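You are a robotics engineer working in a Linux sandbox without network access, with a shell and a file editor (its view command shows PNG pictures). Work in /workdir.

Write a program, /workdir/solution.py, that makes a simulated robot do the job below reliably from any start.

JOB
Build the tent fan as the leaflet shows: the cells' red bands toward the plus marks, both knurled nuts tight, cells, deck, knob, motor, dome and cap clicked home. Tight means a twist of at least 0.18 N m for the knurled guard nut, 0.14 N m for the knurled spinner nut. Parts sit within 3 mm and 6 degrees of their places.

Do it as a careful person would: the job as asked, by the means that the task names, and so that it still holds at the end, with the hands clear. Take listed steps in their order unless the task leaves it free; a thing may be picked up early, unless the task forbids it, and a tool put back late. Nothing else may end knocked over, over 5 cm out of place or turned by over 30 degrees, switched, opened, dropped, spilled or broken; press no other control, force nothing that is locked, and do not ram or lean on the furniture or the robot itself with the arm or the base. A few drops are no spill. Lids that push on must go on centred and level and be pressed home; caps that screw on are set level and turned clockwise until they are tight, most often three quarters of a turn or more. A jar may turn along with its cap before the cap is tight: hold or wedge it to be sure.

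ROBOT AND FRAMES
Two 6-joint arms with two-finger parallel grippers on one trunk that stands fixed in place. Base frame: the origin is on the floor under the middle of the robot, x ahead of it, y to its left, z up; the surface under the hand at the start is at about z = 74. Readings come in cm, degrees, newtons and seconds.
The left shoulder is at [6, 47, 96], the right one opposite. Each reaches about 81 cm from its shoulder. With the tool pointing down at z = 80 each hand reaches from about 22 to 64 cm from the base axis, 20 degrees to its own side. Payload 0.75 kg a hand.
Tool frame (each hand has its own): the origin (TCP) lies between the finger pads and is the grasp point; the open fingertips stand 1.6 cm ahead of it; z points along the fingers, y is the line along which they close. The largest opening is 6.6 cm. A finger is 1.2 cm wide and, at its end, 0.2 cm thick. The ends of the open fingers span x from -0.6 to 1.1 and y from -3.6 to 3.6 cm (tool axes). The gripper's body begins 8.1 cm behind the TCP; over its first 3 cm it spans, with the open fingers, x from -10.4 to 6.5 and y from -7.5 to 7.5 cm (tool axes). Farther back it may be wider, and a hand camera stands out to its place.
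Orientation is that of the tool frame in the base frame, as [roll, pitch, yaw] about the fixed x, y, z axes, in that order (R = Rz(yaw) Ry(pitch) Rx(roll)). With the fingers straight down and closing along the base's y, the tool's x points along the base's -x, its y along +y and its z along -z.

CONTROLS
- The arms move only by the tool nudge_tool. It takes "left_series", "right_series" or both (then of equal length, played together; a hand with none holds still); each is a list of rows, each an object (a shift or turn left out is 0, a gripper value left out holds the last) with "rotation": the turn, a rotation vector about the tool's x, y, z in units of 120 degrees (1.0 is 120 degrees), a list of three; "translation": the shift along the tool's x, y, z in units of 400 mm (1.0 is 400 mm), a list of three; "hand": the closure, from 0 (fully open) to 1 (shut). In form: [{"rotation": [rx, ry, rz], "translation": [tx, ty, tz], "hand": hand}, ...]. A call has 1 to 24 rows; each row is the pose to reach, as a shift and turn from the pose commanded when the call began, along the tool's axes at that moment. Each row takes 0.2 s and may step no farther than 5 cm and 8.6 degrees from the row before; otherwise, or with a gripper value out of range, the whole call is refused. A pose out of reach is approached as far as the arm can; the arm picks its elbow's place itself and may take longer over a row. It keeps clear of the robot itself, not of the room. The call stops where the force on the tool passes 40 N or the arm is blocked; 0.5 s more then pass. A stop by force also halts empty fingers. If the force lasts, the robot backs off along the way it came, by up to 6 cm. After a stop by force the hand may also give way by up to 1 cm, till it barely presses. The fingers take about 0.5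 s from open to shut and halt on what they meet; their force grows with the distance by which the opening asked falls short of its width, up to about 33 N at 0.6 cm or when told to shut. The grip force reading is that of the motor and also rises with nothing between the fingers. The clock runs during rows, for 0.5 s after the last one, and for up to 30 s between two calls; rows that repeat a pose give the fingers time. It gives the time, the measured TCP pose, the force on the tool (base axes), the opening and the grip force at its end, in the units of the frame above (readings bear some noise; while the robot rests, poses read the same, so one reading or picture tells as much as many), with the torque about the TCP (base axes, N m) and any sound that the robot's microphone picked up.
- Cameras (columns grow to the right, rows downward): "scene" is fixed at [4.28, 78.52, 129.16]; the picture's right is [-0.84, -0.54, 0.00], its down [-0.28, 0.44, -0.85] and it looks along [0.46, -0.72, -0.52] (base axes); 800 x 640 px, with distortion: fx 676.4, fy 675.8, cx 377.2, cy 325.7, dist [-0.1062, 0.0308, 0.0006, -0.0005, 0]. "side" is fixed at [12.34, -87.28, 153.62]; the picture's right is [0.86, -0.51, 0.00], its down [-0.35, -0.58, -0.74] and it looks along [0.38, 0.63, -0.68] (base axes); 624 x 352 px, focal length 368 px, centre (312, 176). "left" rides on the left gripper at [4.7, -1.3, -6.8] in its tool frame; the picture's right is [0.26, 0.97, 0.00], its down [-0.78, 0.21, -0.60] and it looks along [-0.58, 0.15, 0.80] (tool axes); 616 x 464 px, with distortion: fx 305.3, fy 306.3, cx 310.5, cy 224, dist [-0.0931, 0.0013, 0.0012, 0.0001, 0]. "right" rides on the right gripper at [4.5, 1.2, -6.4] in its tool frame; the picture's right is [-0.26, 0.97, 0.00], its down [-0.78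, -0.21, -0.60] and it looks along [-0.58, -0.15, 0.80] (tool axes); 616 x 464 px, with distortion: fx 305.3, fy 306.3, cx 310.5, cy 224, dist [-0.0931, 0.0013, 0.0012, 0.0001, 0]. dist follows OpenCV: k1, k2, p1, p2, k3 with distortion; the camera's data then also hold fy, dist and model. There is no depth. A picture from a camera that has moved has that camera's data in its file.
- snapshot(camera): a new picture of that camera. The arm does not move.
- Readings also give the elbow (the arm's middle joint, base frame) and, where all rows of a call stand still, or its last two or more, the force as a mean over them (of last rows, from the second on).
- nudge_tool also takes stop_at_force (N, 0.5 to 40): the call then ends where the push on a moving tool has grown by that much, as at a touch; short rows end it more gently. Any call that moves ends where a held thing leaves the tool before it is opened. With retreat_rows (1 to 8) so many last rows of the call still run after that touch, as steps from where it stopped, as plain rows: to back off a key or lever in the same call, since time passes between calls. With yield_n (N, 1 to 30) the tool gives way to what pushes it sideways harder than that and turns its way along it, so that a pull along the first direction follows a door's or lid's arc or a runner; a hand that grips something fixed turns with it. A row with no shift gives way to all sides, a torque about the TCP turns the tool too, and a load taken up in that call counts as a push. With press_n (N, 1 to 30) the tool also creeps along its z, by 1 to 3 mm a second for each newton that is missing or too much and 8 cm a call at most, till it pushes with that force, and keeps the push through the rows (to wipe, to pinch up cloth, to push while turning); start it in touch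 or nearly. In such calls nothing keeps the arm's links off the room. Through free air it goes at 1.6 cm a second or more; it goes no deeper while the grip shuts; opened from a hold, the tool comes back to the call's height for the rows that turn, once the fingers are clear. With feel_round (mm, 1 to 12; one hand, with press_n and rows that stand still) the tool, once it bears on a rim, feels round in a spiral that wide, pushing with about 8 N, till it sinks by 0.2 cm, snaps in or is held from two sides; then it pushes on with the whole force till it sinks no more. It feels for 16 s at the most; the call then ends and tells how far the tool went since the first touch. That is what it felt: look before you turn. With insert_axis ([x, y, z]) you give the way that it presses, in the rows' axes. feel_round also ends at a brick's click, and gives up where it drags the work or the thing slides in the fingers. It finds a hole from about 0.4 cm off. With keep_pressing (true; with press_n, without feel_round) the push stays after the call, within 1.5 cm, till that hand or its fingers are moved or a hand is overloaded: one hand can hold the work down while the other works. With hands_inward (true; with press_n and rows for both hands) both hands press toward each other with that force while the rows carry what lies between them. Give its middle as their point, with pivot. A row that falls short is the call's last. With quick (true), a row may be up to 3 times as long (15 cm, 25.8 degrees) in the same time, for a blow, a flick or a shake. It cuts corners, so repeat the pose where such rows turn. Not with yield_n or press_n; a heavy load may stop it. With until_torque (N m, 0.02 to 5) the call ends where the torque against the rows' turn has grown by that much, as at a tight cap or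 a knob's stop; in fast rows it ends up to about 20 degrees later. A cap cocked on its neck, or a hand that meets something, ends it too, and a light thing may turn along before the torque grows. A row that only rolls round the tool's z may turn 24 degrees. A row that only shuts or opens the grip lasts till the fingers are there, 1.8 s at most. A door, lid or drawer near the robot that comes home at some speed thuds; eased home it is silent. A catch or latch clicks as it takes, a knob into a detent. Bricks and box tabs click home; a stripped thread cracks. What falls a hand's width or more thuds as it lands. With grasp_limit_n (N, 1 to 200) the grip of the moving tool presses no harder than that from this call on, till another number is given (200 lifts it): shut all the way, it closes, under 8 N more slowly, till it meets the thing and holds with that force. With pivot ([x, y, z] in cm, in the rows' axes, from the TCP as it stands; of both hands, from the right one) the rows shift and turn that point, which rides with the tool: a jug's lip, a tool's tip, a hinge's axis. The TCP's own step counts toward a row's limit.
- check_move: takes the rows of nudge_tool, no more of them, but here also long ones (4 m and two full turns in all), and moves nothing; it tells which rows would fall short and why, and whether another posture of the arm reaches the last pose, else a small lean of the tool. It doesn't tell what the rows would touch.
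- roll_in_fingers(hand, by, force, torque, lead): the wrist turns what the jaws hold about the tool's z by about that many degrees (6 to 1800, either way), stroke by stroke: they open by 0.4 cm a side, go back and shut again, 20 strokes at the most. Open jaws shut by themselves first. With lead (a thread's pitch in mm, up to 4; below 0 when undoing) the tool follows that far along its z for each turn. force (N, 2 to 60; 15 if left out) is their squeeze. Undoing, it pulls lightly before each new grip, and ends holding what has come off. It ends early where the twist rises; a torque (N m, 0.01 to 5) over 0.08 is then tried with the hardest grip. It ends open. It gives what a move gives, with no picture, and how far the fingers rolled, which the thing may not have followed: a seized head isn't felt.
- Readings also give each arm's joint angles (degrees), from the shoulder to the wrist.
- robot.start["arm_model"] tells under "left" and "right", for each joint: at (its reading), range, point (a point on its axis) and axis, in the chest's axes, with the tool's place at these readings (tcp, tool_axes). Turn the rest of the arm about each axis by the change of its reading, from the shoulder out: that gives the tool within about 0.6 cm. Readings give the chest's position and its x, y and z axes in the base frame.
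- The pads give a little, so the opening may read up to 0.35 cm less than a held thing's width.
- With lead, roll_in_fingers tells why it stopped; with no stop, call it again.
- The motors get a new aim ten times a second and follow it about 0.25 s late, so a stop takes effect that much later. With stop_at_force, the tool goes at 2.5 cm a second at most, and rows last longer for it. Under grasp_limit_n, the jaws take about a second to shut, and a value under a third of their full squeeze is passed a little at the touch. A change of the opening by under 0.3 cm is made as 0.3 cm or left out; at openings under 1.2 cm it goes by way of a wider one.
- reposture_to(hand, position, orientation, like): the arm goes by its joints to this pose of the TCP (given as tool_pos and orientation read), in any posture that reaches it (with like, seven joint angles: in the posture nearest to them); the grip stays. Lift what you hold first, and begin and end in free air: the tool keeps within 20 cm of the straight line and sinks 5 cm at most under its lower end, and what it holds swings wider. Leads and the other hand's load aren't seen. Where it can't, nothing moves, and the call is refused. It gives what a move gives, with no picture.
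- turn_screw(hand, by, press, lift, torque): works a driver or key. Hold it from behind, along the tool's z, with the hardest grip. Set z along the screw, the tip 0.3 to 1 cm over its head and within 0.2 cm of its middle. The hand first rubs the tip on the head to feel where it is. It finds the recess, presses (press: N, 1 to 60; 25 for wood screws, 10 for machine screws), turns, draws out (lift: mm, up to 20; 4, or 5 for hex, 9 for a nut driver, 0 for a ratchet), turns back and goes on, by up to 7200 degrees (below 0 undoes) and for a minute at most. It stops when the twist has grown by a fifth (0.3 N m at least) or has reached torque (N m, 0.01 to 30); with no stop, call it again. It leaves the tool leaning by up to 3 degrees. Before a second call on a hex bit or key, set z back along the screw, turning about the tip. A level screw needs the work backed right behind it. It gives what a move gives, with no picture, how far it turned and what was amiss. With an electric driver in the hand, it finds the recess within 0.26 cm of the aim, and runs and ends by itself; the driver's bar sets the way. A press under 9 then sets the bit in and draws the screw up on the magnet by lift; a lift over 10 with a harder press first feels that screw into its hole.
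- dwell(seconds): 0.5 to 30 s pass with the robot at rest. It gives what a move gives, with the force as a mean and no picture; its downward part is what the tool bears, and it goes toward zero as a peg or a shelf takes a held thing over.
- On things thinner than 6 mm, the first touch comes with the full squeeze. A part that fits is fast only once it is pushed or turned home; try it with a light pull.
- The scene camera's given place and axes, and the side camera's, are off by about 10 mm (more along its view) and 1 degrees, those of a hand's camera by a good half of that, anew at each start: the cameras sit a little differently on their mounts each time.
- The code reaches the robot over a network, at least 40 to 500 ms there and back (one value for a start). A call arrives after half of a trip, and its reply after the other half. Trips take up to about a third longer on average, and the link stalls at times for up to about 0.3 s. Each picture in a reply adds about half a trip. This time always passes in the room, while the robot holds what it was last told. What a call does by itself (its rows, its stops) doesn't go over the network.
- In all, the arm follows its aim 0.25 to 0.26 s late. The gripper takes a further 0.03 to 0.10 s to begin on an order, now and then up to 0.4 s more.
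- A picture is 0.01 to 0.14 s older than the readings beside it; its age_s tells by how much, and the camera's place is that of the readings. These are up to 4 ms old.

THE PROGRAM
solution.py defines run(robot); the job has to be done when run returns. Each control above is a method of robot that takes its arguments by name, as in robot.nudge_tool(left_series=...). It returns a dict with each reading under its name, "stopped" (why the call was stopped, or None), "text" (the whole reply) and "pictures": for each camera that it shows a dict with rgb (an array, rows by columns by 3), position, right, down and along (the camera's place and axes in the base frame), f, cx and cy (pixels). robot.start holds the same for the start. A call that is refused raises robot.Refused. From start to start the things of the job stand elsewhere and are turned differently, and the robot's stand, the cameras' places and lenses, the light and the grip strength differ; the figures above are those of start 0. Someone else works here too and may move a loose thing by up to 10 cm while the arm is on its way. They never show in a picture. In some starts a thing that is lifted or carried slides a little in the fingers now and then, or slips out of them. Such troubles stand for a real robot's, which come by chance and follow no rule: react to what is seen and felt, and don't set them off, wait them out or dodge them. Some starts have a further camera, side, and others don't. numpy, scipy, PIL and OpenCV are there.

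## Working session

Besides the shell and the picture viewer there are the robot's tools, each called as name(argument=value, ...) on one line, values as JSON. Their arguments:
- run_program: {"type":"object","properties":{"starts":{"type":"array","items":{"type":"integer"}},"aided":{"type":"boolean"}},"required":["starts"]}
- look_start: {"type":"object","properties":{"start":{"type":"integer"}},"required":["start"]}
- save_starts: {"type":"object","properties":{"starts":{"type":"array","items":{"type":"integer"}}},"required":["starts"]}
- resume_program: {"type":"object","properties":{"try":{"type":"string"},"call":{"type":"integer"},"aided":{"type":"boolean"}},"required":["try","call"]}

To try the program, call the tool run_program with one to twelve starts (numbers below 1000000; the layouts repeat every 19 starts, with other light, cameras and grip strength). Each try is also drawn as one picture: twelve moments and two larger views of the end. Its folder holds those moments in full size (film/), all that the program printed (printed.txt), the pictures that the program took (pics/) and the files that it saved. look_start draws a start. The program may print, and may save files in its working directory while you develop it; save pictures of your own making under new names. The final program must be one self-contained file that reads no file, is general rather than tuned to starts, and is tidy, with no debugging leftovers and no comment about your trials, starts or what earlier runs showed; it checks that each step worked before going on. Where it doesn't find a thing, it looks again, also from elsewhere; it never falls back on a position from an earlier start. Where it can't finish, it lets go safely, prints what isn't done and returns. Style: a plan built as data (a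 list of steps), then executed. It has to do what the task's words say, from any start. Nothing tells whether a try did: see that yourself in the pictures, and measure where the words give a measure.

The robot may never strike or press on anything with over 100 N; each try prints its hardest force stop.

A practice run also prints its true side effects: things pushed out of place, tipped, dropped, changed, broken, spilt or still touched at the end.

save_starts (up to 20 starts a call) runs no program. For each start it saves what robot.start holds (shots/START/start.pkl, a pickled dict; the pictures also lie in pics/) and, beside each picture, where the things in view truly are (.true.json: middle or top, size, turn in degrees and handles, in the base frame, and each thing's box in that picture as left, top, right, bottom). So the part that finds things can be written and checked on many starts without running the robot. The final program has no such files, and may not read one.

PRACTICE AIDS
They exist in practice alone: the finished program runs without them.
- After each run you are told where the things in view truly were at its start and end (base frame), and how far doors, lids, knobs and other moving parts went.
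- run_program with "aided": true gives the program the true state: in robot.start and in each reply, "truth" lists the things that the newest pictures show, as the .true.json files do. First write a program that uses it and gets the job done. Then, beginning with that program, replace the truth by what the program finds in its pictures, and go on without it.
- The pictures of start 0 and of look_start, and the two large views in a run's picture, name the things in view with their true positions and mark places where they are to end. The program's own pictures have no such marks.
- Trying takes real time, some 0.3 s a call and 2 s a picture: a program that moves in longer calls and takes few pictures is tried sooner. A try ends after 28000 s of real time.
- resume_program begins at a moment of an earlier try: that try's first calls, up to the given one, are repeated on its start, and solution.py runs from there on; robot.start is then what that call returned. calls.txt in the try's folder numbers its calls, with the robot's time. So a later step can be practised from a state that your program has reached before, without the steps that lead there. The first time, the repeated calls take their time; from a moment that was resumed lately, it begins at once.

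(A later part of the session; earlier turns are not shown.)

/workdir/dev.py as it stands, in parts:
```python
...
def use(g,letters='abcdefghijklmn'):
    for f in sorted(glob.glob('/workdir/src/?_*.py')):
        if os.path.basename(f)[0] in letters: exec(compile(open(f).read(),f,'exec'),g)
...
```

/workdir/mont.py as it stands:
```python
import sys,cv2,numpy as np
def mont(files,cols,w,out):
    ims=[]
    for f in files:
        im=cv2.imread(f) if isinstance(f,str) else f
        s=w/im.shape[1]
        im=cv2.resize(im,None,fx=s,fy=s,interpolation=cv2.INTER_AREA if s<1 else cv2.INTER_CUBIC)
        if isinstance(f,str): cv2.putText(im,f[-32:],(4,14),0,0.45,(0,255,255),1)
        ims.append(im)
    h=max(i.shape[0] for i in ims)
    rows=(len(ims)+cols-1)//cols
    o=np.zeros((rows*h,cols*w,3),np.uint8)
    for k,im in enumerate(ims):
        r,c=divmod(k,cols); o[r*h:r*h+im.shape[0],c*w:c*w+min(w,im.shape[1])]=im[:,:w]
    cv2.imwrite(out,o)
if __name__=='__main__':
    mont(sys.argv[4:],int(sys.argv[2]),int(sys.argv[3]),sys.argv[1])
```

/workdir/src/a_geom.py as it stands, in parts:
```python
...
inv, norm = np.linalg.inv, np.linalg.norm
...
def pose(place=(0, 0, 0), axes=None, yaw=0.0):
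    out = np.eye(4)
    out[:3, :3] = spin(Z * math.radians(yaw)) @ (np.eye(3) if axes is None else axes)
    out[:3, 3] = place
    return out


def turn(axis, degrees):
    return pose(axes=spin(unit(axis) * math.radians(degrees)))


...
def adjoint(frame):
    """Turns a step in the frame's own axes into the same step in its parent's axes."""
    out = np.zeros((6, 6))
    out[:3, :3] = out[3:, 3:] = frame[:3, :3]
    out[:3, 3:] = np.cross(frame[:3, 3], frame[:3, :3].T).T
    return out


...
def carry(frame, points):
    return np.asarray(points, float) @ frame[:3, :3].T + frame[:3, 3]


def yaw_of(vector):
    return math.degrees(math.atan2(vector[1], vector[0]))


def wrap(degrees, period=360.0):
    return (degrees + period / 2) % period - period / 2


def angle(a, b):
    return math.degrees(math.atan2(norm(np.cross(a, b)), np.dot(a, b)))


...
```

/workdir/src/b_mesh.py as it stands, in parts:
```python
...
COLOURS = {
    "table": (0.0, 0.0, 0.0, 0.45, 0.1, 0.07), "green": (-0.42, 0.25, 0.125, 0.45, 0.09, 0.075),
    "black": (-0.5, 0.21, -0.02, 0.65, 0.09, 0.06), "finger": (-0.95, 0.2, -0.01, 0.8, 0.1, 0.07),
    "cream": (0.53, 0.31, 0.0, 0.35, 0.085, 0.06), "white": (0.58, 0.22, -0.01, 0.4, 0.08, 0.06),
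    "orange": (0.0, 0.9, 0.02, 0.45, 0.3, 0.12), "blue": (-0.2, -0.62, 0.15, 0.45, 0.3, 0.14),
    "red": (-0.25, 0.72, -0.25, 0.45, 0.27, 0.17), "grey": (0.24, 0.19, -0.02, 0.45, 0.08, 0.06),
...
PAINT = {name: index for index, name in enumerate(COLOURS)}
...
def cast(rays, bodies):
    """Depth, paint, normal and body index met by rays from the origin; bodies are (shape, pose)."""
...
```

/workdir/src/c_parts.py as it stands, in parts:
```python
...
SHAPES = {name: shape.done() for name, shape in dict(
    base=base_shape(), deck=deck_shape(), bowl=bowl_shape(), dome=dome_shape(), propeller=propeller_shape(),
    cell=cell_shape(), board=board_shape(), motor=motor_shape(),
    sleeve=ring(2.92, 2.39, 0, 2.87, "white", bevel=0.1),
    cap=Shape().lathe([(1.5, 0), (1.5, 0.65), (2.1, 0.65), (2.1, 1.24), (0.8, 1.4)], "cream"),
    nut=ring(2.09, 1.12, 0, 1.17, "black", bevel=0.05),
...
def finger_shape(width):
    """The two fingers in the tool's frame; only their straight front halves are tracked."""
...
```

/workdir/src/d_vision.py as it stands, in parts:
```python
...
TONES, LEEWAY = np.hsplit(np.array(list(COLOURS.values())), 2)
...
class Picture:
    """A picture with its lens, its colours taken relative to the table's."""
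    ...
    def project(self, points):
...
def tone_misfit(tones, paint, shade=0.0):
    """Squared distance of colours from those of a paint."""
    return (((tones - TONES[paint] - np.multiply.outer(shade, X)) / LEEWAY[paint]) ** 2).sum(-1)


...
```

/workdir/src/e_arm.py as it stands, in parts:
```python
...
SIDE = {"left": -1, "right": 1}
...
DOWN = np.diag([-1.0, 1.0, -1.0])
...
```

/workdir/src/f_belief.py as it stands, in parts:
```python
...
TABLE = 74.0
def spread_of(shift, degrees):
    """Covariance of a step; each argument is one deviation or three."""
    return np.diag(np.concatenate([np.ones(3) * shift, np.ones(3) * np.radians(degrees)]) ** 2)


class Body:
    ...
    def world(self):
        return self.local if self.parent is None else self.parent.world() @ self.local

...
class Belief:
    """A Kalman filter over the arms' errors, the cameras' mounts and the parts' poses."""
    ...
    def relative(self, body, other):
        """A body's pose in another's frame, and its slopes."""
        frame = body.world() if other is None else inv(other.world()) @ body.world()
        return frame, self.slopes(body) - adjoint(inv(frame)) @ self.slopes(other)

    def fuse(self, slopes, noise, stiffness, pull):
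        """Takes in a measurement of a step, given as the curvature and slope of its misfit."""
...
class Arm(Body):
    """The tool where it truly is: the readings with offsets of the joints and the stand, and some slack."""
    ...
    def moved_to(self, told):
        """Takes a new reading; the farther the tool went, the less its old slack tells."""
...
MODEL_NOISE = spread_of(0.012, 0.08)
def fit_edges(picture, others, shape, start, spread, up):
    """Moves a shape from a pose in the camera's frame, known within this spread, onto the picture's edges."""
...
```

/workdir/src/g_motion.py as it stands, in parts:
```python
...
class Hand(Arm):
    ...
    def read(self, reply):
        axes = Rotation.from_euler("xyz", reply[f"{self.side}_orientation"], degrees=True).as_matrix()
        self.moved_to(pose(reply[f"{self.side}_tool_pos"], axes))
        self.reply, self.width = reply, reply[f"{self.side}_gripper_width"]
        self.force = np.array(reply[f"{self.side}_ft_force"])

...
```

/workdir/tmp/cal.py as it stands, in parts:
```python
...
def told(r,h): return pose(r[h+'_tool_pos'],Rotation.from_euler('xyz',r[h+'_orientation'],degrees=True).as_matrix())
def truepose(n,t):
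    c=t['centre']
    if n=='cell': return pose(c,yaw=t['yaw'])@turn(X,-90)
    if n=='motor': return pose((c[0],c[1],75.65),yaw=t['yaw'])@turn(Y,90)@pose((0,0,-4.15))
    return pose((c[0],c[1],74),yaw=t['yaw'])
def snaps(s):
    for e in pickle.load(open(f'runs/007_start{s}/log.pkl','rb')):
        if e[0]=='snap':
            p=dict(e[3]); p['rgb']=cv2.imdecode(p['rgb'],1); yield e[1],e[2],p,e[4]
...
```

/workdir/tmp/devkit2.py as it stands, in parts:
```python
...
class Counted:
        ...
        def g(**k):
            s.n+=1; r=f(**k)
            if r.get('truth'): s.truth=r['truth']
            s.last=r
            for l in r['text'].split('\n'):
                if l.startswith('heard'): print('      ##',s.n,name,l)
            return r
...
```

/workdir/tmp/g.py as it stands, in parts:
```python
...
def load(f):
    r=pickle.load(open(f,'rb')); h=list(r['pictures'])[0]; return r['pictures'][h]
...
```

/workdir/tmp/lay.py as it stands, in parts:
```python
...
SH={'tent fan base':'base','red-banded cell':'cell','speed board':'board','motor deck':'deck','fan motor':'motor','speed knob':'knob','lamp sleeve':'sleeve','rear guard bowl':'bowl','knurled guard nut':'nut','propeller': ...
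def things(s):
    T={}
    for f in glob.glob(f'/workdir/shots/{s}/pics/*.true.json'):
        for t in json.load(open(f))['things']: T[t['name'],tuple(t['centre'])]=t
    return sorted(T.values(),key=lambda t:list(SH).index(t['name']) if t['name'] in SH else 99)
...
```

```bash
cd /workdir && for r in 015 016 017 018 019 020 021 022 023 024 025 026 027 028 029; do d=$(ls -d runs/${r}_* | head -1); echo "=== $d"; awk '/^def run/{f=1} f' $d/solution.py | cut -c1-260; done | head -190
```

```text
=== runs/015_start12
def run(robot):
    robot=Counted(robot,N0); S=loads(base64.b64decode(STATE),robot); L,R=S.hands['left'],S.hands['right']
    p=S.part('deck'); move(S,L,p,spots(36,18))
    t=best_grasp(S,L,p,[0]); pick(S,L,p,t)
    v=pose((0,0,2.5))
    G=bring(S,L,p,v,[(5,0),(3.5,1),(2.4,1),(1.6,1),(1.0,0)]); checkpoint(robot,S,'deck')
    sink(S,L,p,v,G,[0.7,0.5,0.3,0.1],[8,15,20,25,30])
    leave(S,L,p,v); checkpoint(robot,S,'deckin')
    p=S.part('knob'); move(S,L,p,spots(36,18)); t=best_grasp(S,L,p,[0]); pick(S,L,p,t)
    v,c=seat_variant(S,L,p,pose((4.2,-4.3,3.4)),range(0,360,15),p.local); print(c)
    G=bring(S,L,p,v,[(4,0),(2.7,1),(1.9,1),(1.3,1)]); checkpoint(robot,S,'knob')
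    sink(S,L,p,v,G,[1.0,0.8,0.6,0.4,0.2],[8,15,20,25,30])
    leave(S,L,p,v); checkpoint(robot,S,'knobin')
=== runs/016_start12
def run(robot):
    robot=Counted(robot,N0); S=loads(base64.b64decode(STATE),robot); L,R=S.hands['left'],S.hands['right']
    B=S.belief; base=S.part('base')
    for p,v in ((S.part('deck'),pose((0,0,2.55))),(S.part('knob'),pose((4.2,-4.3,3.5)))): B.reset(p,v,base,spread_of(0.03,0.2))
    B.loosen(base,NUDGED)
    p=S.part('motor')
    move(S,L,p,[pose((38,18,75.65),yaw=a)@turn(Y,90)@pose((0,0,-2.1)) for a in (123,138,153)],[0])
    move(S,L,p,spots(38,18),(-45,-40,-35,35,40,45)); checkpoint(robot,S,'stood')
    t=best_grasp(S,L,p,[0]); pick(S,L,p,t)
    v,c=seat_variant(S,L,p,pose((0,0,3.35)),range(0,360,90),p.local); print(c)
    G=bring(S,L,p,v,[(4,0),(2.7,1),(1.9,1),(1.3,1)]); checkpoint(robot,S,'motor')
    sink(S,L,p,v,G,[1.0,0.8,0.6,0.4,0.2],[8,15,20,25,30])
    leave(S,L,p,v); checkpoint(robot,S,'motorin')
=== runs/017_start12
def run(robot):
    robot=Counted(robot,N0); S=loads(base64.b64decode(STATE),robot); L,R=S.hands['left'],S.hands['right']
    B=S.belief; base=S.part('base')
    for p,v in ((S.part('deck'),pose((0,0,2.55))),(S.part('knob'),pose((4.2,-4.3,3.5)))): B.reset(p,v,base,spread_of(0.03,0.2))
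    B.loosen(base,NUDGED)
    p=S.part('motor')
    move(S,L,p,[pose((38,18,75.65),yaw=a)@turn(Y,90)@pose((0,0,-2.1)) for a in (123,138,153)],[0]); checkpoint(robot,S,'turned')
    h=L; t=min([t for t,c in grasps_of(p,(-40,40)) if t[:3,2]@p.world()[:3,2]<0 and t[2,0]>0],key=lambda t:0); g=inv(p.world())@t
    travel(h,h.joints_for(t@pose(-6*Z)),S.points())
    for back in (4,2.5,1.8,1.2,0.9,0.6,0.3,0):
        S.look(h); print(p.world()[:3,2:].T,S.seen)
        goal=p.world()@g@pose(-back*Z)
        try: h.go(goal)
        except Trouble as e: print(e); break
        report(h,goal,back); print(h.reply['left_joint angles'],h.reply['left_ft_torque'],carry(h.local,HAND_CORNERS)[:,2].min())
    S.look(h); robot.snapshot(camera='scene'); robot.snapshot(camera='side')
=== runs/018_start12
def run(robot):
    robot=Counted(robot,N0); S=loads(base64.b64decode(STATE),robot); L,R=S.hands['left'],S.hands['right']
    p=S.part('motor')
    travel(L,viewq(L,p.world()[:3,3],20),S.points()); S.belief.loosen(p,spread_of(0.3,8)); S.look(L);  print(p.world(),S.seen); S.belief.loosen(p,spread_of(0.1,2)); S.look(L);  print(p.world(),S.seen)
    move(S,L,p,spots(38,18)+spots(30,26)+spots(44,22),(-55,-50,-45,45,50,55)); checkpoint(robot,S,'stood')
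    t=best_grasp(S,L,p,[0]); pick(S,L,p,t)
    v,c=seat_variant(S,L,p,pose((0,0,3.35)),range(0,360,90),p.local); print(c)
    G=bring(S,L,p,v,[(4,0),(2.7,1),(1.9,1),(1.3,1)]); checkpoint(robot,S,'motor')
    sink(S,L,p,v,G,[1.0,0.8,0.6,0.4,0.2],[8,15,20,25,30])
    leave(S,L,p,v); checkpoint(robot,S,'motorin')
=== runs/019_start12
def run(robot):
    robot=Counted(robot,N0); S=loads(base64.b64decode(STATE),robot); L,R=S.hands['left'],S.hands['right']
    p=S.part('motor'); f=p.world(); e=carry(f,3*Z); e[2]=74
    S.belief.reset(p,pose(e)@turn(np.cross(Z,f[:3,2]),16)@pose(-e)@f,None,spread_of(0.2,3))
    travel(L,viewq(L,p.world()[:3,3],20),S.points()); S.look(L);  print(p.world(),S.seen); S.belief.loosen(p,spread_of(0.1,2)); S.look(L);  print(p.world(),S.seen)
    t,f=stand_up(S,L,p,spots(38,18)+spots(30,26)+spots(44,22)); pick(S,L,p,t); put(S,L,p,f)
    S.belief.reset(p,pose((*carry(p.world(),0*Z)[:2],74),aligning(p.world()[:3,2],Z)@p.world()[:3,:3]),None,NUDGED); S.look(L); print(p.world(),S.seen)
    checkpoint(robot,S,'stood')
    t=best_grasp(S,L,p,[0]); pick(S,L,p,t)
    v,c=seat_variant(S,L,p,pose((0,0,3.35)),range(0,360,90),p.local); print(c)
    G=bring(S,L,p,v,[(4,0),(2.7,1),(1.9,1),(1.3,1)]); checkpoint(robot,S,'motor')
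    sink(S,L,p,v,G,[1.0,0.8,0.6,0.4,0.2],[8,15,20,25,30])
    leave(S,L,p,v); checkpoint(robot,S,'motorin')
=== runs/020_start12
def run(robot):
    robot=Counted(robot,N0); S=loads(base64.b64decode(STATE),robot); L,R=S.hands['left'],S.hands['right']
    p=S.part('motor'); nominal(S,p,snapyaw(S,p,3.4,90))
    p=S.part('sleeve'); t=best_grasp(S,L,p,[0]); pick(S,L,p,t)
    v,c=seat_variant(S,L,p,pose((0,0,3.4)),range(0,360,15),p.local); print(c)
    G=bring(S,L,p,v,[(9.5,0),(7,1),(4,1),(2.2,1),(1.3,1)])
    sink(S,L,p,v,G,[1.0,0.8,0.6,0.4,0.2,0.0],[5])
    leave(S,L,p,v); checkpoint(robot,S,'sleevein')
    p=S.part('bowl'); t=best_grasp(S,L,p,[0]); pick(S,L,p,t)
    v,c=seat_variant(S,L,p,pose((0,0,6.4)),range(0,360,15),p.local); print(c)
    G=bring(S,L,p,v,[(7,0),(5.8,1),(4,1),(2.6,1),(2.0,1)]); checkpoint(robot,S,'bowl')
    sink(S,L,p,v,G,[1.7,1.4,1.1,0.8,0.5,0.25,0.0],[3])
    leave(S,L,p,v,1.6); checkpoint(robot,S,'bowlin')
    home(S,L); p=S.part('nut'); travel(R,viewq(R,p.world()[:3,3]+[-8,-10,0],33),S.points()); S.look(R);  print(S.seen); travel(R,viewq(R,p.world()[:3,3],22),S.points()); S.look(R); print(S.seen)
    move(S,R,p,spots(33,2)); home(S,R); checkpoint(robot,S,'nutover')
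=== runs/021_start12
def run(robot):
    robot=Counted(robot,N0); S=loads(base64.b64decode(STATE),robot); L,R=S.hands['left'],S.hands['right']
    nominal(S,S.part('sleeve'),pose((0,0,3.4)))
    p=S.part('bowl'); p.fitted=False; S.belief.reset(p,pose((67.4,38.3,74),yaw=95),None,NUDGED)
    travel(L,viewq(L,p.world()[:3,3],25),S.points()); S.look(L); print(S.seen)
    t=best_grasp(S,L,p,[0]); pick(S,L,p,t)
    v,c=seat_variant(S,L,p,pose((0,0,6.4)),range(0,360,15),p.local); print(c)
    G=bring(S,L,p,v,[(7,0),(5.8,1),(4,1),(2.6,1),(2.0,1)]); checkpoint(robot,S,'bowl')
    sink(S,L,p,v,G,[1.7,1.4,1.1,0.8,0.5,0.25,0.0],[])
    leave(S,L,p,v,1.6); checkpoint(robot,S,'bowlin')
    p=S.part('nut'); t=best_grasp(S,L,p,[0]); pick(S,L,p,t)
    v,c=seat_variant(S,L,p,pose((0,0,6.66)),range(0,360,15),p.local); print(c)
    G=bring(S,L,p,v,[(7,0),(5.5,1),(3.5,1),(2.2,1),(1.7,1)]); checkpoint(robot,S,'nut')
    sink(S,L,p,v,G,[1.5,1.3,1.1,0.9,0.7,0.5],[]); S.look(L); print(off(S,p,v),S.seen)
=== runs/022_start12
def run(robot):
    robot=Counted(robot,N0); S=loads(base64.b64decode(STATE),robot); L,R=S.hands['left'],S.hands['right']
    nominal(S,S.part('bowl'),snapyaw(S,S.part('bowl'),6.4))
    p=S.part('nut'); t=best_grasp(S,L,p,[0])@pose((0.3,0,0)); pick(S,L,p,t)
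    v=min([pose((0,0,6.66),yaw=a) for a in range(0,360,10)],key=lambda v:abs(L.joints_for(S.part('base').world()@v@inv(p.local))[5]-150))
    G=bring(S,L,p,v,[(7,0),(5.5,1),(3.5,1),(2.2,1),(1.7,1)])
    sink(S,L,p,v,G,[1.4,1.1,0.9,0.7,0.5],[]); S.look(L); print(off(S,p,v),S.seen); checkpoint(robot,S,'nut')
    T=lambda: print(robot.n,'q6 %.1f'%L.q[5],'z %.2f'%off(S,p,v)[2],'F',L.force,'T',L.reply['left_ft_torque'],'w',L.width,L.reply['stopped'],extra(L))
    for stroke in range(4):
        for k in range(5):
            r=roll(L,60,press_n=5,until_torque=0.15); T()
            if r['stopped']: break
        if r['stopped']: break
        L.open_to(5.2); S.belief.attach(p,S.part('base')); L.load=None; S.belief.loosen(p,spread_of(0.1,1)); T(); roll(L,-300); S.look(L); print(off(S,p,v),S.seen,S.part('base').world()[:2,:]); L.shut(25); S.belief.attach(p,L); T()
    checkpoint(robot,S,'snug'); S.look(L); print(S.part('base').world()[:2,:],S.seen)
=== runs/023_start12
def run(robot):
    robot=Counted(robot,N0); S=loads(base64.b64decode(STATE),robot); L,R=S.hands['left'],S.hands['right']
    p=S.part('nut'); b=S.part('base'); v=snapyaw(S,p,6.66); G=lambda up: shifted(b.world()@v,up*Z)@inv(p.local)
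    nominal(S,S.part('bowl'),snapyaw(S,S.part('bowl'),6.4))
    sink(S,L,p,v,G,[1.5,1.3,1.1,0.95,0.85],[]); L.open_to(5.2); tell(L); L.load=None
    nominal(S,p,shifted(v,0.62*Z)); K=('motor','bowl','nut'); survey_stack(S,L,K)
    goal=pose(carry(b.world(),(0,0,7.28+0.3+1.55)),DOWN,yaw_of(-L.local[:3,0]))
    L.go(goal); survey_stack(S,L,K); L.go(goal); checkpoint(robot,S,'dropped'); print(L.local)
    for k in range(8):
        L.call('roll_in_fingers',hand='left',by=360,force=6,torque=0.25,lead=1.0); tell(L); L.aim=L.q-L.lag; L.closure=1-L.width/OPENING
        survey_stack(S,L,K)
        if L.reply['stopped']: break
    checkpoint(robot,S,'rolled')
=== runs/024_start12
def run(robot):
    robot=Counted(robot,N0); S=loads(base64.b64decode(STATE),robot); L,R=S.hands['left'],S.hands['right']
    p=S.part('nut'); b=S.part('base'); K=('motor','bowl','nut')
    roll(L,-150)
    for k in range(10):
        survey_stack(S,L,K)
        goal=pose(carry(b.world(),(0,0,p.local[2,3]+0.45+1.55)),DOWN,yaw_of(-L.local[:3,0]))
        for _ in range(2):
            if gap(goal,L.local)[0]>0.06: L.push(goal)
        print('      off',deg6(pose_step(inv(goal)@L.local)))
        L.shut(6); tell(L); r=roll(L,300,until_torque=0.15); tell(L); stop=r['stopped']; q=L.q[5]
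        L.open_to(5.2); 
        if extra(L): tell(L)
        roll(L,q-152)
        if stop: break
    survey_stack(S,L,K); checkpoint(robot,S,'rolled')
=== runs/025_start12
def run(robot):
    robot=Counted(robot,N0); B=Belief(); L=Hand(robot,B,'left'); rng=np.random.default_rng(0); E=[]
    for k in range(14):
        r,a=rng.uniform(34,54),rng.uniform(-0.6,0.2); c=shoulder('left')+[r*math.cos(a),r*math.sin(a),0]; c[2]=rng.uniform(84,88)
        T=pose(c,DOWN,math.degrees(a)+rng.uniform(-90,90)); L.follow([L.joints_for(shifted(T,5*Z))]); row=[]
        def e(G): m=about_z(-math.degrees(a))@(carry(L.local,TIPS)-carry(G,TIPS)); row.append([*m,gap(L.local,G)[1]])
        for up in (3,2): G=shifted(T,up*Z); L.go(G); e(G)
        for up in (1.6,1.2,0.9,0.9,0.9,0.9): G=shifted(T,up*Z); L.creep(G); e(G)
        for up in (0.6,0.3,0): G=shifted(T,up*Z); L.push(G); e(G)
        E.append(row)
    E=np.array(E); print(np.sqrt((E**2).mean(0)).T*100); print(np.abs(E).max(0).T*100); print(E.mean(0).T*100)
=== runs/026_start12
def run(robot):
    robot=Counted(robot,N0); B=Belief(); L=Hand(robot,B,'left'); q0=np.array([10,25,100,0,55,0.]); E=np.eye(6)
    for name,wig,rep in (('plain',0,1),('rep',0,4),('wig1',1,1),('wig4',4,1)):
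        L.follow([q0-3]); L.follow([q0],1.0); a=L.aim.copy(); s=L.q.copy(); out=[]
        for k in range(1,11):
            aim=a+0.15*k*E[4]; L.command([aim+wig*E[5]]*bool(wig)+[aim]*rep); out.append(L.q-s)
        print(name); print(np.array(out).T[[1,2,4]])
=== runs/027_start12
def run(robot):
    robot=Counted(robot,N0); S=loads(base64.b64decode(STATE),robot); L,R=S.hands['left'],S.hands['right']
    p=S.part('nut'); b=S.part('base'); K=('motor','bowl','nut'); S.part('bowl').known=False; S.part('motor').known=False
    goal=centre_on(S,L,7.15)
    for k in range(4):
        L.shut(12); tell(L); r=roll(L,300,until_torque=0.12,per=15); tell(L); stop=r['stopped']; q=L.q[5]
        L.open_to(5.2); 
        if extra(L): tell(L)
        roll(L,q-152); survey_stack(S,L,K)
        if stop: break
    checkpoint(robot,S,'snug')
    goal=centre_on(S,L,7.1); L.shut(200); tell(L)
    for f in (8,15,22):
        L.push(goal,f); tell(L)
        if extra(L): break
    L.push(goal,12); tell(L); print(L.local[:3,3]); checkpoint(robot,S,'pressing')
    for k in range(16):
        roll(L,5); tell(L)
        if extra(L): break
    print(L.local[:3,3]); L.push(L.local); L.open_to(5.2); survey_stack(S,L,K)
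=== runs/028_start12
```

```bash
cd /workdir && for r in 011 012 013 014 028 029; do d=$(ls -d runs/${r}_* | head -1); echo "=== $d"; awk '/^def run/{f=1} f' $d/solution.py | cut -c1-240; done; for r in 013 014 015; do echo == $r; grep -E "sink|push|left at|before" runs/${r}_*/printed.txt | cut -c1-130; done
```

```text
=== runs/011_start20
def run(robot):
    robot=Counted(robot); B=Belief(); H={h:Hand(robot,B,h) for h in SIDE}; log=[]
    for s,h in H.items():
        for r,t,z in ((26,0,84),(34,0,84),(42,0,84),(42,0,94),(50,0,84),(58,0,86),(66,30,86),(45,45,86)):
            az=40*SIDE[s]; q=inverse(s,pose(shoulder(s)*(1,1,0)+about_z(az)@(r,0,z),about_z(az)@about_y(-t)@DOWN))
            h.command(between(s,h.aim,q,4.5)); row=[]
            for k in range(6):
                d=np.array([1,1,-1,1,1,1.])*(-1)**k*1.6
                h.command(between(s,h.aim,q+d,1.5)); row.append((np.array(h.reply[s+'_joint angles'])[[0,1,3,4,5,6]]-h.aim)*np.sign(d))
            log.append((s,r,t,q,-(np.mean(row[1::2],0)+np.mean(row[2::2],0))))
        h.command(between(s,h.aim,inverse(s,pose((30,-47*SIDE[s],98),DOWN)),4.5))
    pickle.dump(log,open('log.pkl','wb'))
=== runs/012_start12
def run(robot):
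    robot=Counted(robot,N0); S=loads(base64.b64decode(STATE),robot); L,R=S.hands['left'],S.hands['right']
    for i,x in ((2,1.4),(0,4.2)):
        p=S.part('cell',i); t=best_grasp(S,L,p,[0]); pick(S,L,p,t)
        v,c=seat_variant(S,L,p,pose((x,1.88,1.45))@turn(X,-90),range(0,360,3),p.local); print(c)
        G=bring(S,L,p,v,[(4.5,0),(3,1),(2,1),(1.4,1)])
        sink(S,L,p,v,G,[1.0,0.7,0.4,0.1],[5,10,15,20,25])
        leave(S,L,p,v); checkpoint(robot,S,'cell')
=== runs/013_start12
def run(robot):
    robot=Counted(robot,N0); S=loads(base64.b64decode(STATE),robot); h=S.hands['left']; log=[]; rng=np.random.default_rng(0)
    for rep in range(12):
        T=pose((44+rng.uniform(-5,5),40+rng.uniform(-5,5),88),DOWN,yaw=rng.uniform(-90,90)); h.follow([h.joints_for(shifted(T,2*Z)),h.joints_for(T)])
        for k in range(7):
            G=shifted(T,(*rng.normal(0,0.05,2),-0.7*(k+1))); a0,q0,l0=h.aim.copy(),h.q.copy(),h.lag.copy(); g=h.joints_for(G)
            aims=h.aims_through([g],2.0); h.command(aims+aims[-1:]*(rep%2)); a1=h.aim.copy(); h.aim=h.q-h.lag
            log.append((rep,k,g-q0,a1-a0,h.q-q0,h.lag-l0,h.local[:3,3]-G[:3,3],np.array(h.reply['left_joint angles'])[[0,1,3,4,5,6]]))
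    pickle.dump(log,open('log.pkl','wb'))
=== runs/014_start12
def run(robot):
    robot=Counted(robot,N0); S=loads(base64.b64decode(STATE),robot); L,R=S.hands['left'],S.hands['right']
    for i,x in ((1,-4.2),(3,-1.4)):
        p=S.part('cell',i); t=best_grasp(S,L,p,[0]); pick(S,L,p,t)
        v,c=seat_variant(S,L,p,pose((x,1.88,1.5))@turn(X,-90),range(0,360,3),p.local); print(c)
        G=bring(S,L,p,v,[(4.5,0),(3,1),(2,1),(1.4,0)])
        sink(S,L,p,v,G,[0.9,0.5],[8,15,20,25])
        leave(S,L,p,v); checkpoint(robot,S,'cell')
    p=S.part('board'); t=best_grasp(S,L,p,[0]); pick(S,L,p,t)
    v=pose((1.2,-4.3,1.15))
    G=bring(S,L,p,v,[(4.5,0),(3,1),(2,1),(1.2,1),(0.8,1)]); checkpoint(robot,S,'board')
    sink(S,L,p,v,G,[0.6,0.4,0.2,0,-0.15],[4,8])
    leave(S,L,p,v); checkpoint(robot,S,'boardin')
=== runs/028_start12
def run(robot):
    robot=Counted(robot,N0); S=loads(base64.b64decode(STATE),robot); L,R=S.hands['left'],S.hands['right']
    p=S.part('nut'); b=S.part('base'); K=('motor','bowl','nut')
    roll(L,30,until_torque=0.35,per=2); tell(L); print(L.reply['text'][:200]); L.call('dwell',seconds=0.5); tell(L)
    L.open_to(5.2); tell(L); L.go(shifted(L.local,5*Z)); survey_stack(S,L,K)
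    nominal(S,p,pose((0,0,6.66))); bw=S.part('bowl'); bw.known=S.part('motor').known=True; nominal(S,bw,pose((0,0,6.4),yaw=38)); S.belief.loosen(bw,spread_of(0.05,(0.1,0.1,6))); S.look(L); print(S.seen)
    p=S.part('propeller'); ferry(S,L,R,p,(34,3)); t=best_grasp(S,L,p,[0]); pick(S,L,p,t); checkpoint(robot,S,'propheld')
    v,c=seat_variant(S,L,p,pose((0,0,8.35)),range(0,360,15),p.local); print(c)
    G=bring2(S,L,p,v,[(8,0),(6,1),(5,1),(4.5,1),(4.1,1),(3.7,0)]); checkpoint(robot,S,'prop')
    sink(S,L,p,v,G,[3.4,3.1,2.8,2.4,2,1.6,1.2,0.8,0.5,0.25,0.0],[])
    leave(S,L,p,v); checkpoint(robot,S,'propin')
=== runs/029_start12
def run(robot):
    robot=Counted(robot,N0); S=loads(base64.b64decode(STATE),robot); L,R=S.hands['left'],S.hands['right']
    b=S.part('base'); K=('bowl','propeller','spinner'); pr=S.part('propeller'); nominal(S,pr,snapyaw(S,pr,8.35))
    p=S.part('spinner'); ferry(S,L,R,p,(34,3)); t=best_grasp(S,L,p,[0])@pose((0.3,0,0)); pick(S,L,p,t); checkpoint(robot,S,'spinheld')
    v=min([pose((0,0,10.75),yaw=a) for a in range(0,360,10)],key=lambda v:abs(L.joints_for(S.part('base').world()@v@inv(p.local))[5]-150))
    G=bring2(S,L,p,v,[(5,0),(3.2,1),(2.4,1),(1.9,1),(1.5,1),(1.15,0)]); checkpoint(robot,S,'spin')
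    for up in (0.95,0.8,0.65,0.5,0.35):
        L.push(G(up)); print('   sink',up,'off',off(S,p,v),'F',L.force,extra(L))
        if L.force[2]>4.5: break
    L.open_to(3.6); tell(L); L.load=None; nominal(S,p,shifted(v,off(S,p,v)[2]*Z)); pr.known=False; survey_stack(S,L,K)
    goal=centre_on(S,L,p.local[2,3]+0.4); relax(L); print(L.local[:3,3]-goal[:3,3]); checkpoint(robot,S,'spinon')
    for k in range(9):
        L.shut(12); r=roll(L,300,until_torque=0.12,per=15); tell(L); stop=r['stopped']; q=L.q[5]
        L.open_to(3.6); 
        if extra(L): tell(L)
        roll(L,q-152); survey_stack(S,L,K[1:])
        if stop: break
    checkpoint(robot,S,'snug')
== 013
== 014
   sink 0.9 off [-0.29 -0.    0.78  0.12  0.39 -0.36] F [-2.2 -0.1  1.5] []
   sink 0.5 off [-0.07 -0.02  0.61 -0.19 -0.11 -0.25] F [-0.5  0.3  6. ] []
   push 8 off [-0.07 -0.01  0.27  0.01  0.29 -0.17] F [ 2.4 -0.5  5.1] []
   push 15 off [ 0.01 -0.03  0.   -0.1   0.1  -0.17] F [ 5.2 -0.7 15.5] ['heard: snap']
  before release [-0.   -0.02  0.04 -0.05  0.01 -0.19]
  left at [-0.02  0.01  0.01  2.15 -0.18 -0.53] fin0.81 bas0.81 cel0.76 cel0.73 cel0.71
   sink 0.9 off [-0.09  0.07  0.88  0.24  0.35  0.15] F [-0.3  0.4  1.8] []
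   sink 0.5 off [-0.01  0.07  0.64  0.23  0.25  0.14] F [-1.6  1.4  6.8] []
   push 8 off [-0.03  0.09  0.34  0.23  0.15  0.03] F [ 3.6 -0.2  4.8] []
   push 15 off [-0.04  0.07  0.06  0.12 -0.04  0.02] F [ 1.2  0.8 16.8] ['heard: snap']
  before release [-0.05  0.06  0.09  0.3   0.28  0.04]
  left at [-0.05 -0.03 -0.04 -0.83 -1.49 -0.37] fin0.82 bas0.85 cel0.79 cel0.74 cel0.76 cel0.75
   sink 0.6 off [ 0.16 -0.03  0.72 -0.02 -0.29  0.34] F [-1.1  0.7  1.8] []
   sink 0.4 off [ 0.06  0.03  0.54  0.08 -0.08  0.33] F [-0.7  0.3  1.7] []
   sink 0.2 off [0.05 0.03 0.33 0.08 0.02 0.33] F [ 0.7 -1.3  2.2] []
   sink 0 off [0.06 0.04 0.15 0.18 0.02 0.33] F [0.5 1.  3. ] []
   sink -0.15 off [0.06 0.02 0.01 0.18 0.02 0.33] F [0.5 1.5 2.2] []
   push 4 off [ 0.09 -0.02 -0.01  0.08 -0.17  0.22] F [ 1.7 -0.2  9.8] []
   push 8 off [ 0.1  -0.02 -0.01 -0.02 -0.17  0.22] F [ 1.4  0.  13.4] []
  before release [ 0.08 -0.03 -0.01  0.09 -0.11  0.29]
  left at [ 0.05 -0.06  0.09 -0.69  0.32  0.04] fin0.78 bas0.85 boa0.75 cel0.80 cel0.76 cel0.77 cel0.76
== 015
   sink 0.7 off [-0.06  0.14  0.62  0.07 -0.04 -0.22] F [-0.7  0.1  1.6] []
   sink 0.5 off [-0.11  0.14  0.37  0.13  0.03 -0.22] F [-1.5  0.4  1.5] []
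   sink 0.3 off [-0.06  0.11  0.24  0.06 -0.03 -0.23] F [ 0.8 -0.4  2.3] []
   sink 0.1 off [-0.03  0.11  0.15  0.06 -0.03 -0.23] F [-0.5  0.6  4.7] []
   push 8 off [-0.02  0.13  0.12  0.13  0.04 -0.23] F [ 0.5  0.3 14.4] []
   push 15 off [-0.06  0.15  0.01  0.27  0.04 -0.13] F [-2.7  0.  21.8] ['heard: snap']
  before release [ 0.25 -0.16  0.07  0.32  0.09  0.35]
  left at [ 0.12 -0.04  0.13  0.    0.18 -0.04] fin0.88 dec0.80 bas0.81 boa0.74
   sink 1.0 off [ 0.08 -0.07  1.05 -0.2  -0.17  0.32] F [-4.4  0.5  1.8] []
   sink 0.8 off [ 0.16 -0.04  0.87 -0.16 -0.3   0.  ] F [-3.6  0.4  1.8] []
   sink 0.6 off [ 0.17 -0.07  0.69 -0.08 -0.35 -0.11] F [-3.8  1.1  2.6] []
   sink 0.4 off [ 0.21 -0.08  0.5  -0.08 -0.35 -0.01] F [-3.3  1.   2.2] []
   sink 0.2 off [ 0.22 -0.08  0.31 -0.08 -0.35 -0.02] F [-3.9  0.9  1.4] []
   push 8 off [ 0.27 -0.1   0.17 -0.19 -0.52 -0.03] F [-5.2 -0.6 10.9] []
   push 15 off [ 0.26 -0.1   0.05 -0.19 -0.51 -0.13] F [-0.2  0.  18.5] ['heard: snap']
  before release [ 0.28 -0.13  0.1  -0.14 -0.8  -0.64]
  left at [ 0.17 -0.06  0.2  -1.47  0.94 -1.96] fin0.88 dec0.93 kno0.79
```

```bash
cd /workdir && cat > tmp/t.py <<'EOF'
from cal import *
for s in (1,9):
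    ims=[];T=[]
    for h,tag,p,r in snaps(s):
        T.append((h,tag)); 
        if tag!='fingers': ims.append(p['rgb'][:,:,::-1].copy())
    print(T)
    if s==1: mont(ims[:12],4,400,'tmp/m.png')
EOF
./py tmp/t.py
```

```text
[('left', 'survey'), ('left', 'survey'), ('left', 'survey'), ('left', 'survey'), ('left', 'fingers'), ('left', 'fingers'), ('left', 'fingers'), ('left', 'near'), ('left', 'near'), ('left', 'near'), ('left', 'near'), ('right', 'survey'), ('right', 'survey'), ('right', 'survey'), ('right', 'survey'), ('right', 'fingers'), ('right', 'fingers'), ('right', 'fingers'), ('right', 'near'), ('right', 'near'), ('right', 'near'), ('right', 'near')]
[('left', 'survey'), ('left', 'survey'), ('left', 'survey'), ('left', 'survey'), ('left', 'fingers'), ('left', 'fingers'), ('left', 'fingers'), ('left', 'near'), ('left', 'near'), ('left', 'near'), ('left', 'near'), ('right', 'survey'), ('right', 'survey'), ('right', 'survey'), ('right', 'survey'), ('right', 'fingers'), ('right', 'fingers'), ('right', 'fingers'), ('right', 'near'), ('right', 'near'), ('right', 'near'), ('right', 'near')]
```

View /workdir/tmp/m.png

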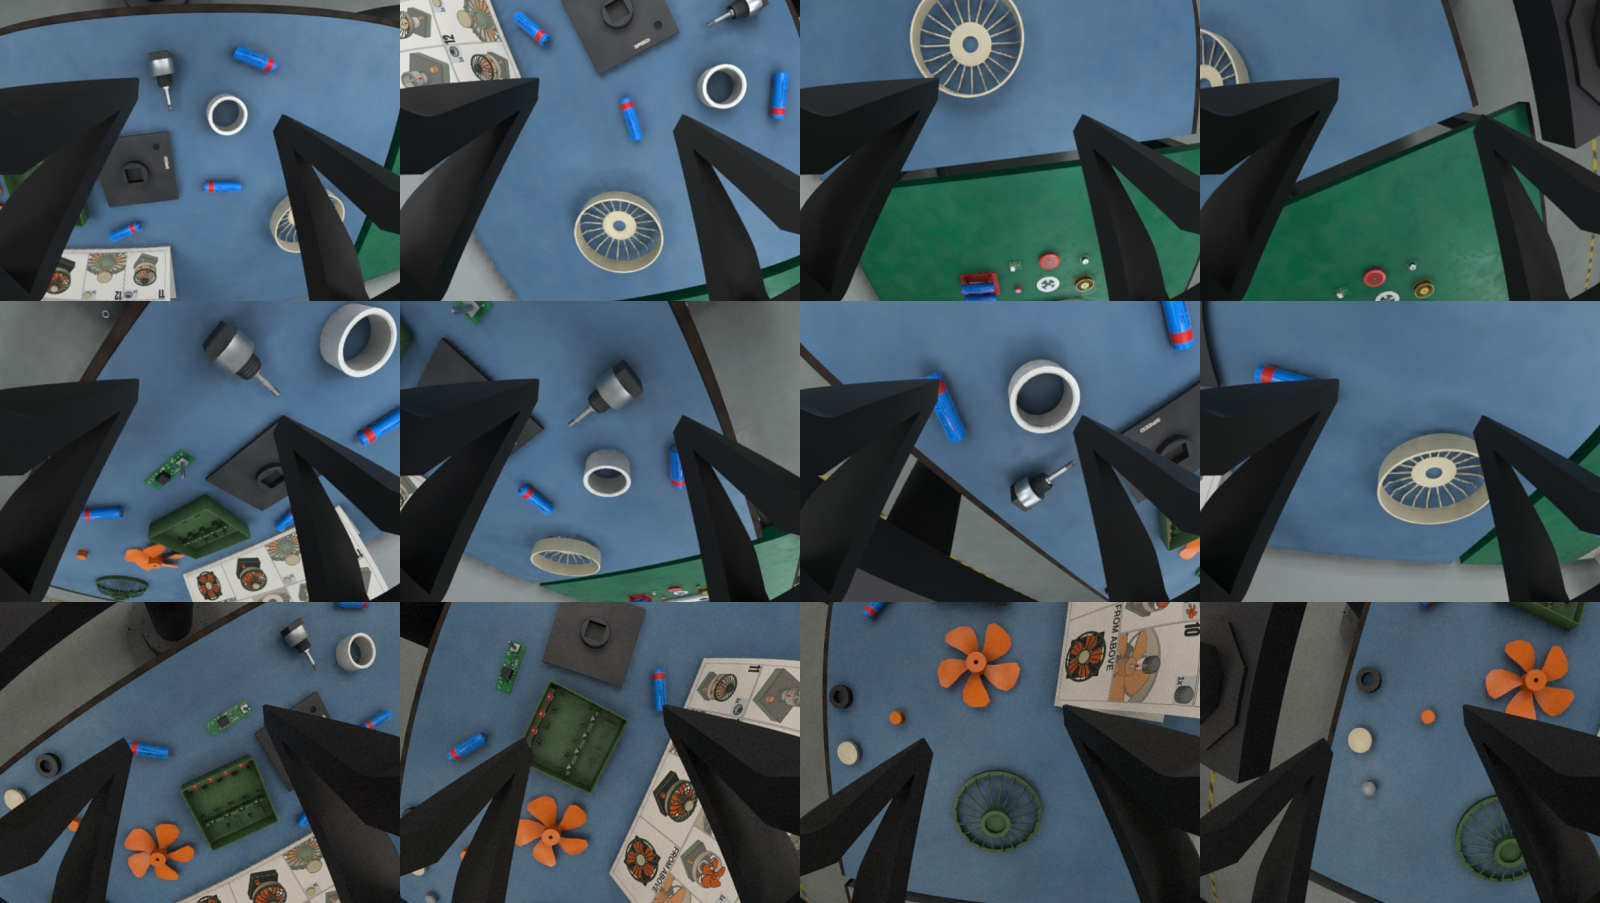

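```bash
cd /workdir && cat > src/h_search.py <<'EOF'


# ---------------------------------------------------------------- searching a picture for parts

GRID = 0.3
# How a part rests on the table, and the yaws that tell its looks apart.
RESTS = dict(cell=pose(0.9 * Z) @ turn(X, -90), motor=pose((-2.0, 0, 1.63)) @ turn(Y, 90))
YAWS = dict(base=range(0, 360, 10), deck=range(0, 360, 10), board=range(0, 360, 12), cell=range(0, 360, 15),
            motor=range(0, 360, 12), propeller=range(0, 72, 9), bowl=range(0, 18, 3), dome=range(0, 18, 3))


def pattern_of(bodies):
    """Sample points (x, y, z) of what shows of these bodies from above, by paint; the table rings them."""
    reach = max(norm(carry(frame, shape.points)[:, :2], axis=1).max() for shape, frame in bodies) + 1.0
    axis = np.arange(-reach, reach, 0.15)
    ground = np.stack([*np.meshgrid(axis, axis), np.zeros((len(axis),) * 2)], 2).reshape(-1, 3)
    eye = pose(200 * Z, DOWN)
    rays = carry(inv(eye), ground) / 200
    depth, paint, _, owner = cast(rays, [(shape, inv(eye) @ frame) for shape, frame in bodies])
    points = carry(eye, rays * np.minimum(depth, 200)[:, None])
    away = 0.15 * cv2.distanceTransform((owner < 0).reshape(len(axis), -1).astype(np.uint8), cv2.DIST_L2, 3).ravel()
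    points[owner < 0, 2] = points[:, 2].max()
    groups = {int(index): points[(paint == index) & ((owner >= 0) | (np.abs(away - 0.7) < 0.2))] for index in set(paint)}
    return {index: np.random.default_rng(0).permutation(group)[:int(min(2 * len(group) ** 0.5, 40))]
            for index, group in groups.items() if len(group) > 12}


class Ground:
    """A picture laid out on level planes over the table."""

    def __init__(self, picture, camera, hiding):
        self.picture, self.back, self.layers = picture, inv(camera), {}
        reach = 1.3 * (camera[2, 3] - TABLE)
        self.cells = np.stack(np.meshgrid(*(np.arange(at - reach, at + reach, GRID) for at in camera[:2, 3])), 2)
        coarse = np.mgrid[2:picture.size[1]:4, 2:picture.size[0]:4][::-1].transpose(1, 2, 0)
        hidden = (cast(picture.rays(coarse), hiding)[3] >= 0).reshape(coarse.shape[:2]).astype(np.uint8)
        self.tones = picture.tones(cv2.GaussianBlur(picture.rgb, (0, 0), 0.7)).astype(np.float32)
        self.tones[cv2.resize(cv2.dilate(hidden, np.ones((3, 3))), picture.size) > 0] = 9.0

    def layer(self, height):
        """The colours at this height, and where the picture shows them."""
        if height not in self.layers:
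            seen = carry(self.back, np.insert(self.cells, 2, TABLE + height, 2))
            pixels = np.where(seen[..., 2:] > 0.55 * norm(seen, axis=2, keepdims=True), self.picture.project(seen), -9)
            tones = cv2.remap(self.tones, pixels.astype(np.float32), None, cv2.INTER_NEAREST, borderValue=(9, 9, 9))
            self.layers[height] = tones, tones[..., 0] < 8
        return self.layers[height]

    def likeness(self, height, paint, rivals):
        """For each cell, the chance that it shows this paint and none of its rivals."""
        tones, shown = self.layer(height)
        odds = {index: np.exp(-0.5 * tone_misfit(tones, index)) / LEEWAY[index].prod() ** 0.5 for index in {paint, *rivals}}
        return np.where(shown, odds[paint] / (sum(odds.values()) + 0.1), 0.35).astype(np.float32)

    def candidates(self, pattern, yaws, count):
        """The likeliest poses of a pattern on the table, each with its score."""
        pad, maps = int(11 / GRID), {}
        for paint, points in pattern.items():
            for height in set(np.round(points[:, 2] * 2) / 2):
                chance = self.likeness(height, paint, pattern)
                if paint == PAINT["table"]:
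                    chance = np.maximum(chance, self.likeness(0.0, paint, pattern))
                maps[paint, height] = np.pad(cv2.dilate(chance, np.ones((2, 2))), pad)
        rows, columns = self.cells.shape[:2]
        scores = np.ones((len(yaws), rows, columns), np.float32)
        weights = {paint: len(points) / sum(map(len, pattern.values())) for paint, points in pattern.items()}
        for score, yaw in zip(scores, yaws):
            for paint, points in pattern.items():
                cells = np.round(carry(turn(Z, yaw), points)[:, :2] / GRID + 0.5).astype(int) + pad
                score *= (sum(maps[paint, height][y:y + rows, x:x + columns] for (x, y), height
                              in zip(cells, np.round(points[:, 2] * 2) / 2)) / len(points) + 0.02) ** weights[paint]
        found = []
        for _ in range(count):
            yaw, row, column = np.unravel_index(scores.argmax(), scores.shape)
            found.append((pose((*self.cells[row, column], TABLE), yaw=yaws[yaw]), scores[yaw, row, column]))
            alike = np.abs(wrap(np.array(yaws) - yaws[yaw])) < 50
            scores[alike, max(row - 7, 0):row + 8, max(column - 7, 0):column + 8] = 0
        return found
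EOF
cat > tmp/det.py <<'EOF'
from cal import *
exec(open('src/h_search.py').read())
PAT={k:pattern_of([(SHAPES[k],RESTS.get(k,np.eye(4)))]) for k in SHAPES}
PER=dict(base=360,deck=360,board=360,cell=360,motor=360,propeller=72,bowl=18,dome=18)
def one(s,near=False):
    rows=[]; TH=[(SH[t['name']],truepose(SH[t['name']],t)) for t in things(s)]
    B=Belief(); arms={h:Arm(B,h) for h in SIDE}; M={}
    for i,(h,tag,p,r) in enumerate(snaps(s)):
        if tag!='survey' and not(near and tag=='near'): continue
        pic=Picture(p); a=arms[h]
        if h not in M: M[h]=inv(told(r,h))@pic.told; a.camera.local=M[h].copy()
        a.moved_to(pic.told@inv(M[h])); a.fingers.shape=finger_shape(r[h+'_gripper_width'])
        F,G=B.relative(a.fingers,a.camera); f=fit_edges(pic,[],a.fingers.shape,F,G@B.spread@G.T+MODEL_NOISE,a.camera.world()[2,:3])
        if f.share>0.55: B.fuse(G,MODEL_NOISE,f.stiffness,f.pull)
        cam=a.camera.world(); fing=[(a.fingers.shape,inv(cam)@a.world())]; t0=time.time(); g=Ground(pic,cam,fing)
        for k in SHAPES:
            rest=RESTS.get(k,np.eye(4))
            for fr,sc in g.candidates(PAT[k],YAWS.get(k,[0]),6 if k=='cell' else 3):
                if sc<0.35: continue
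                w=fr@rest; T=adjoint(pose(axes=w[:3,:3].T)); f=fit_edges(pic,fing,SHAPES[k],inv(cam)@w,T@spread_of((0.3,0.3,0.5),(1.5,1.5,5))@T.T,cam[2,:3])
                w=cam@f.frame; d,t=min(((norm((w-t)[:2,3]),t) for n,t in TH if n==k),key=lambda x:x[0])
                ax=2 if k in RESTS else 0; dy=wrap(yaw_of(w[:3,ax])-yaw_of(t[:3,ax]),PER.get(k,1e-3))
                rows.append(dict(s=s,i=i,k=k,sc=float(sc),share=f.share,n=f.count,d=d,dy=dy,at=w[:3,3],id=tuple(t[:2,3].round(1)),off=angle(w[:3,3]-cam[:3,3],-Z)))
        print(s,i,'%.1f s'%(time.time()-t0),flush=True) if s==0 else 0
    return rows
if __name__=='__main__':
    print({k:{list(COLOURS)[p]:len(v) for p,v in P.items()} for k,P in PAT.items()})
    from multiprocessing import Pool
    R=sum(Pool(2).map(one,range(10)),[]); pickle.dump(R,open('tmp/det.pkl','wb'))
EOF
time ./py tmp/det.py
cat > tmp/t.py <<'EOF'
import pickle,numpy as np
import matplotlib; matplotlib.use('Agg'); import matplotlib.pyplot as plt
R=pickle.load(open('tmp/det.pkl','rb')); K=list(dict.fromkeys(r['k'] for r in R))
f,A=plt.subplots(3,5,figsize=(16,9))
for k,a in zip(K,A.ravel()):
    for r in R:
        if r['k']==k: a.plot(r['sc'],r['share'],'o',ms=2+r['n']**.5/4,mfc='none',color='r' if r['d']>4.5 else 'b' if abs(r['dy'])>12 else 'g')
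    a.set_title(k); a.set_xlim(.35,1); a.set_ylim(0,1); a.grid()
plt.tight_layout(); plt.savefig('tmp/m.png',dpi=90)
EOF
./py tmp/t.py
```

```text
{'base': {'table': 40, 'green': 40, 'black': 23, 'red': 26}, 'deck': {'table': 40, 'black': 40, 'finger': 38, 'hole': 12}, 'bowl': {'table': 40, 'cream': 40}, 'dome': {'table': 40, 'green': 40}, 'propeller': {'table': 40, 'orange': 40}, 'cell': {'table': 39, 'red': 17, 'blue': 40}, 'board': {'table': 40, 'steel': 16, 'board': 40, 'black': 19}, 'motor': {'table': 40, 'black': 32, 'steel': 40}, 'sleeve': {'table': 40, 'white': 40}, 'cap': {'table': 34, 'cream': 40}, 'nut': {'table': 37, 'black': 40}, 'spinner': {'table': 28, 'grey': 30}, 'knob': {'table': 27, 'orange': 26}}
0 0 2.0 s
0 1 2.1 s
0 2 2.2 s
0 3 2.2 s
0 11 2.1 s
0 12 2.1 s
0 13 2.0 s
0 14 2.0 s
real	1m38.861s
user	2m44.439s
sys	0m0.335s
Traceback (most recent call last):
  File "/workdir/tmp/t.py", line 2, in <module>
    import matplotlib; matplotlib.use('Agg'); import matplotlib.pyplot as plt
    ^^^^^^^^^^^^^^^^^
ModuleNotFoundError: No module named 'matplotlib'
```

```bash
cd /workdir && cat > tmp/plotdet.py <<'EOF'
import pickle,numpy as np,cv2,sys
from mont import mont
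R=pickle.load(open('tmp/det.pkl','rb')); K=list(dict.fromkeys(r['k'] for r in R)); ims=[]
for k in K:
    im=np.full((300,320,3),255,np.uint8); P=lambda x,y:(int((x-.3)/.75*320),int((1-y)*290))
    for v in np.arange(0,1.01,.1): cv2.line(im,P(v,0),P(v,1),(220,)*3); cv2.line(im,P(.3,v),P(1.05,v),(220,)*3); cv2.putText(im,'%.1f'%v,P(v,0),0,.3,0); cv2.putText(im,'%.1f'%v,P(.3,v),0,.3,0)
    for r in R:
        if r['k']==k: cv2.circle(im,P(r['sc'],r['share']),int(1+r['n']**.5/4),(0,0,255) if r['d']>4.5 else (255,0,0) if abs(r['dy'])>12 else (0,160,0),1,cv2.LINE_AA)
    cv2.putText(im,k,(30,20),0,.6,0); ims.append(im)
mont(ims,5,320,'tmp/m.png')
EOF
./py tmp/plotdet.py
```

```text
(no output)
```

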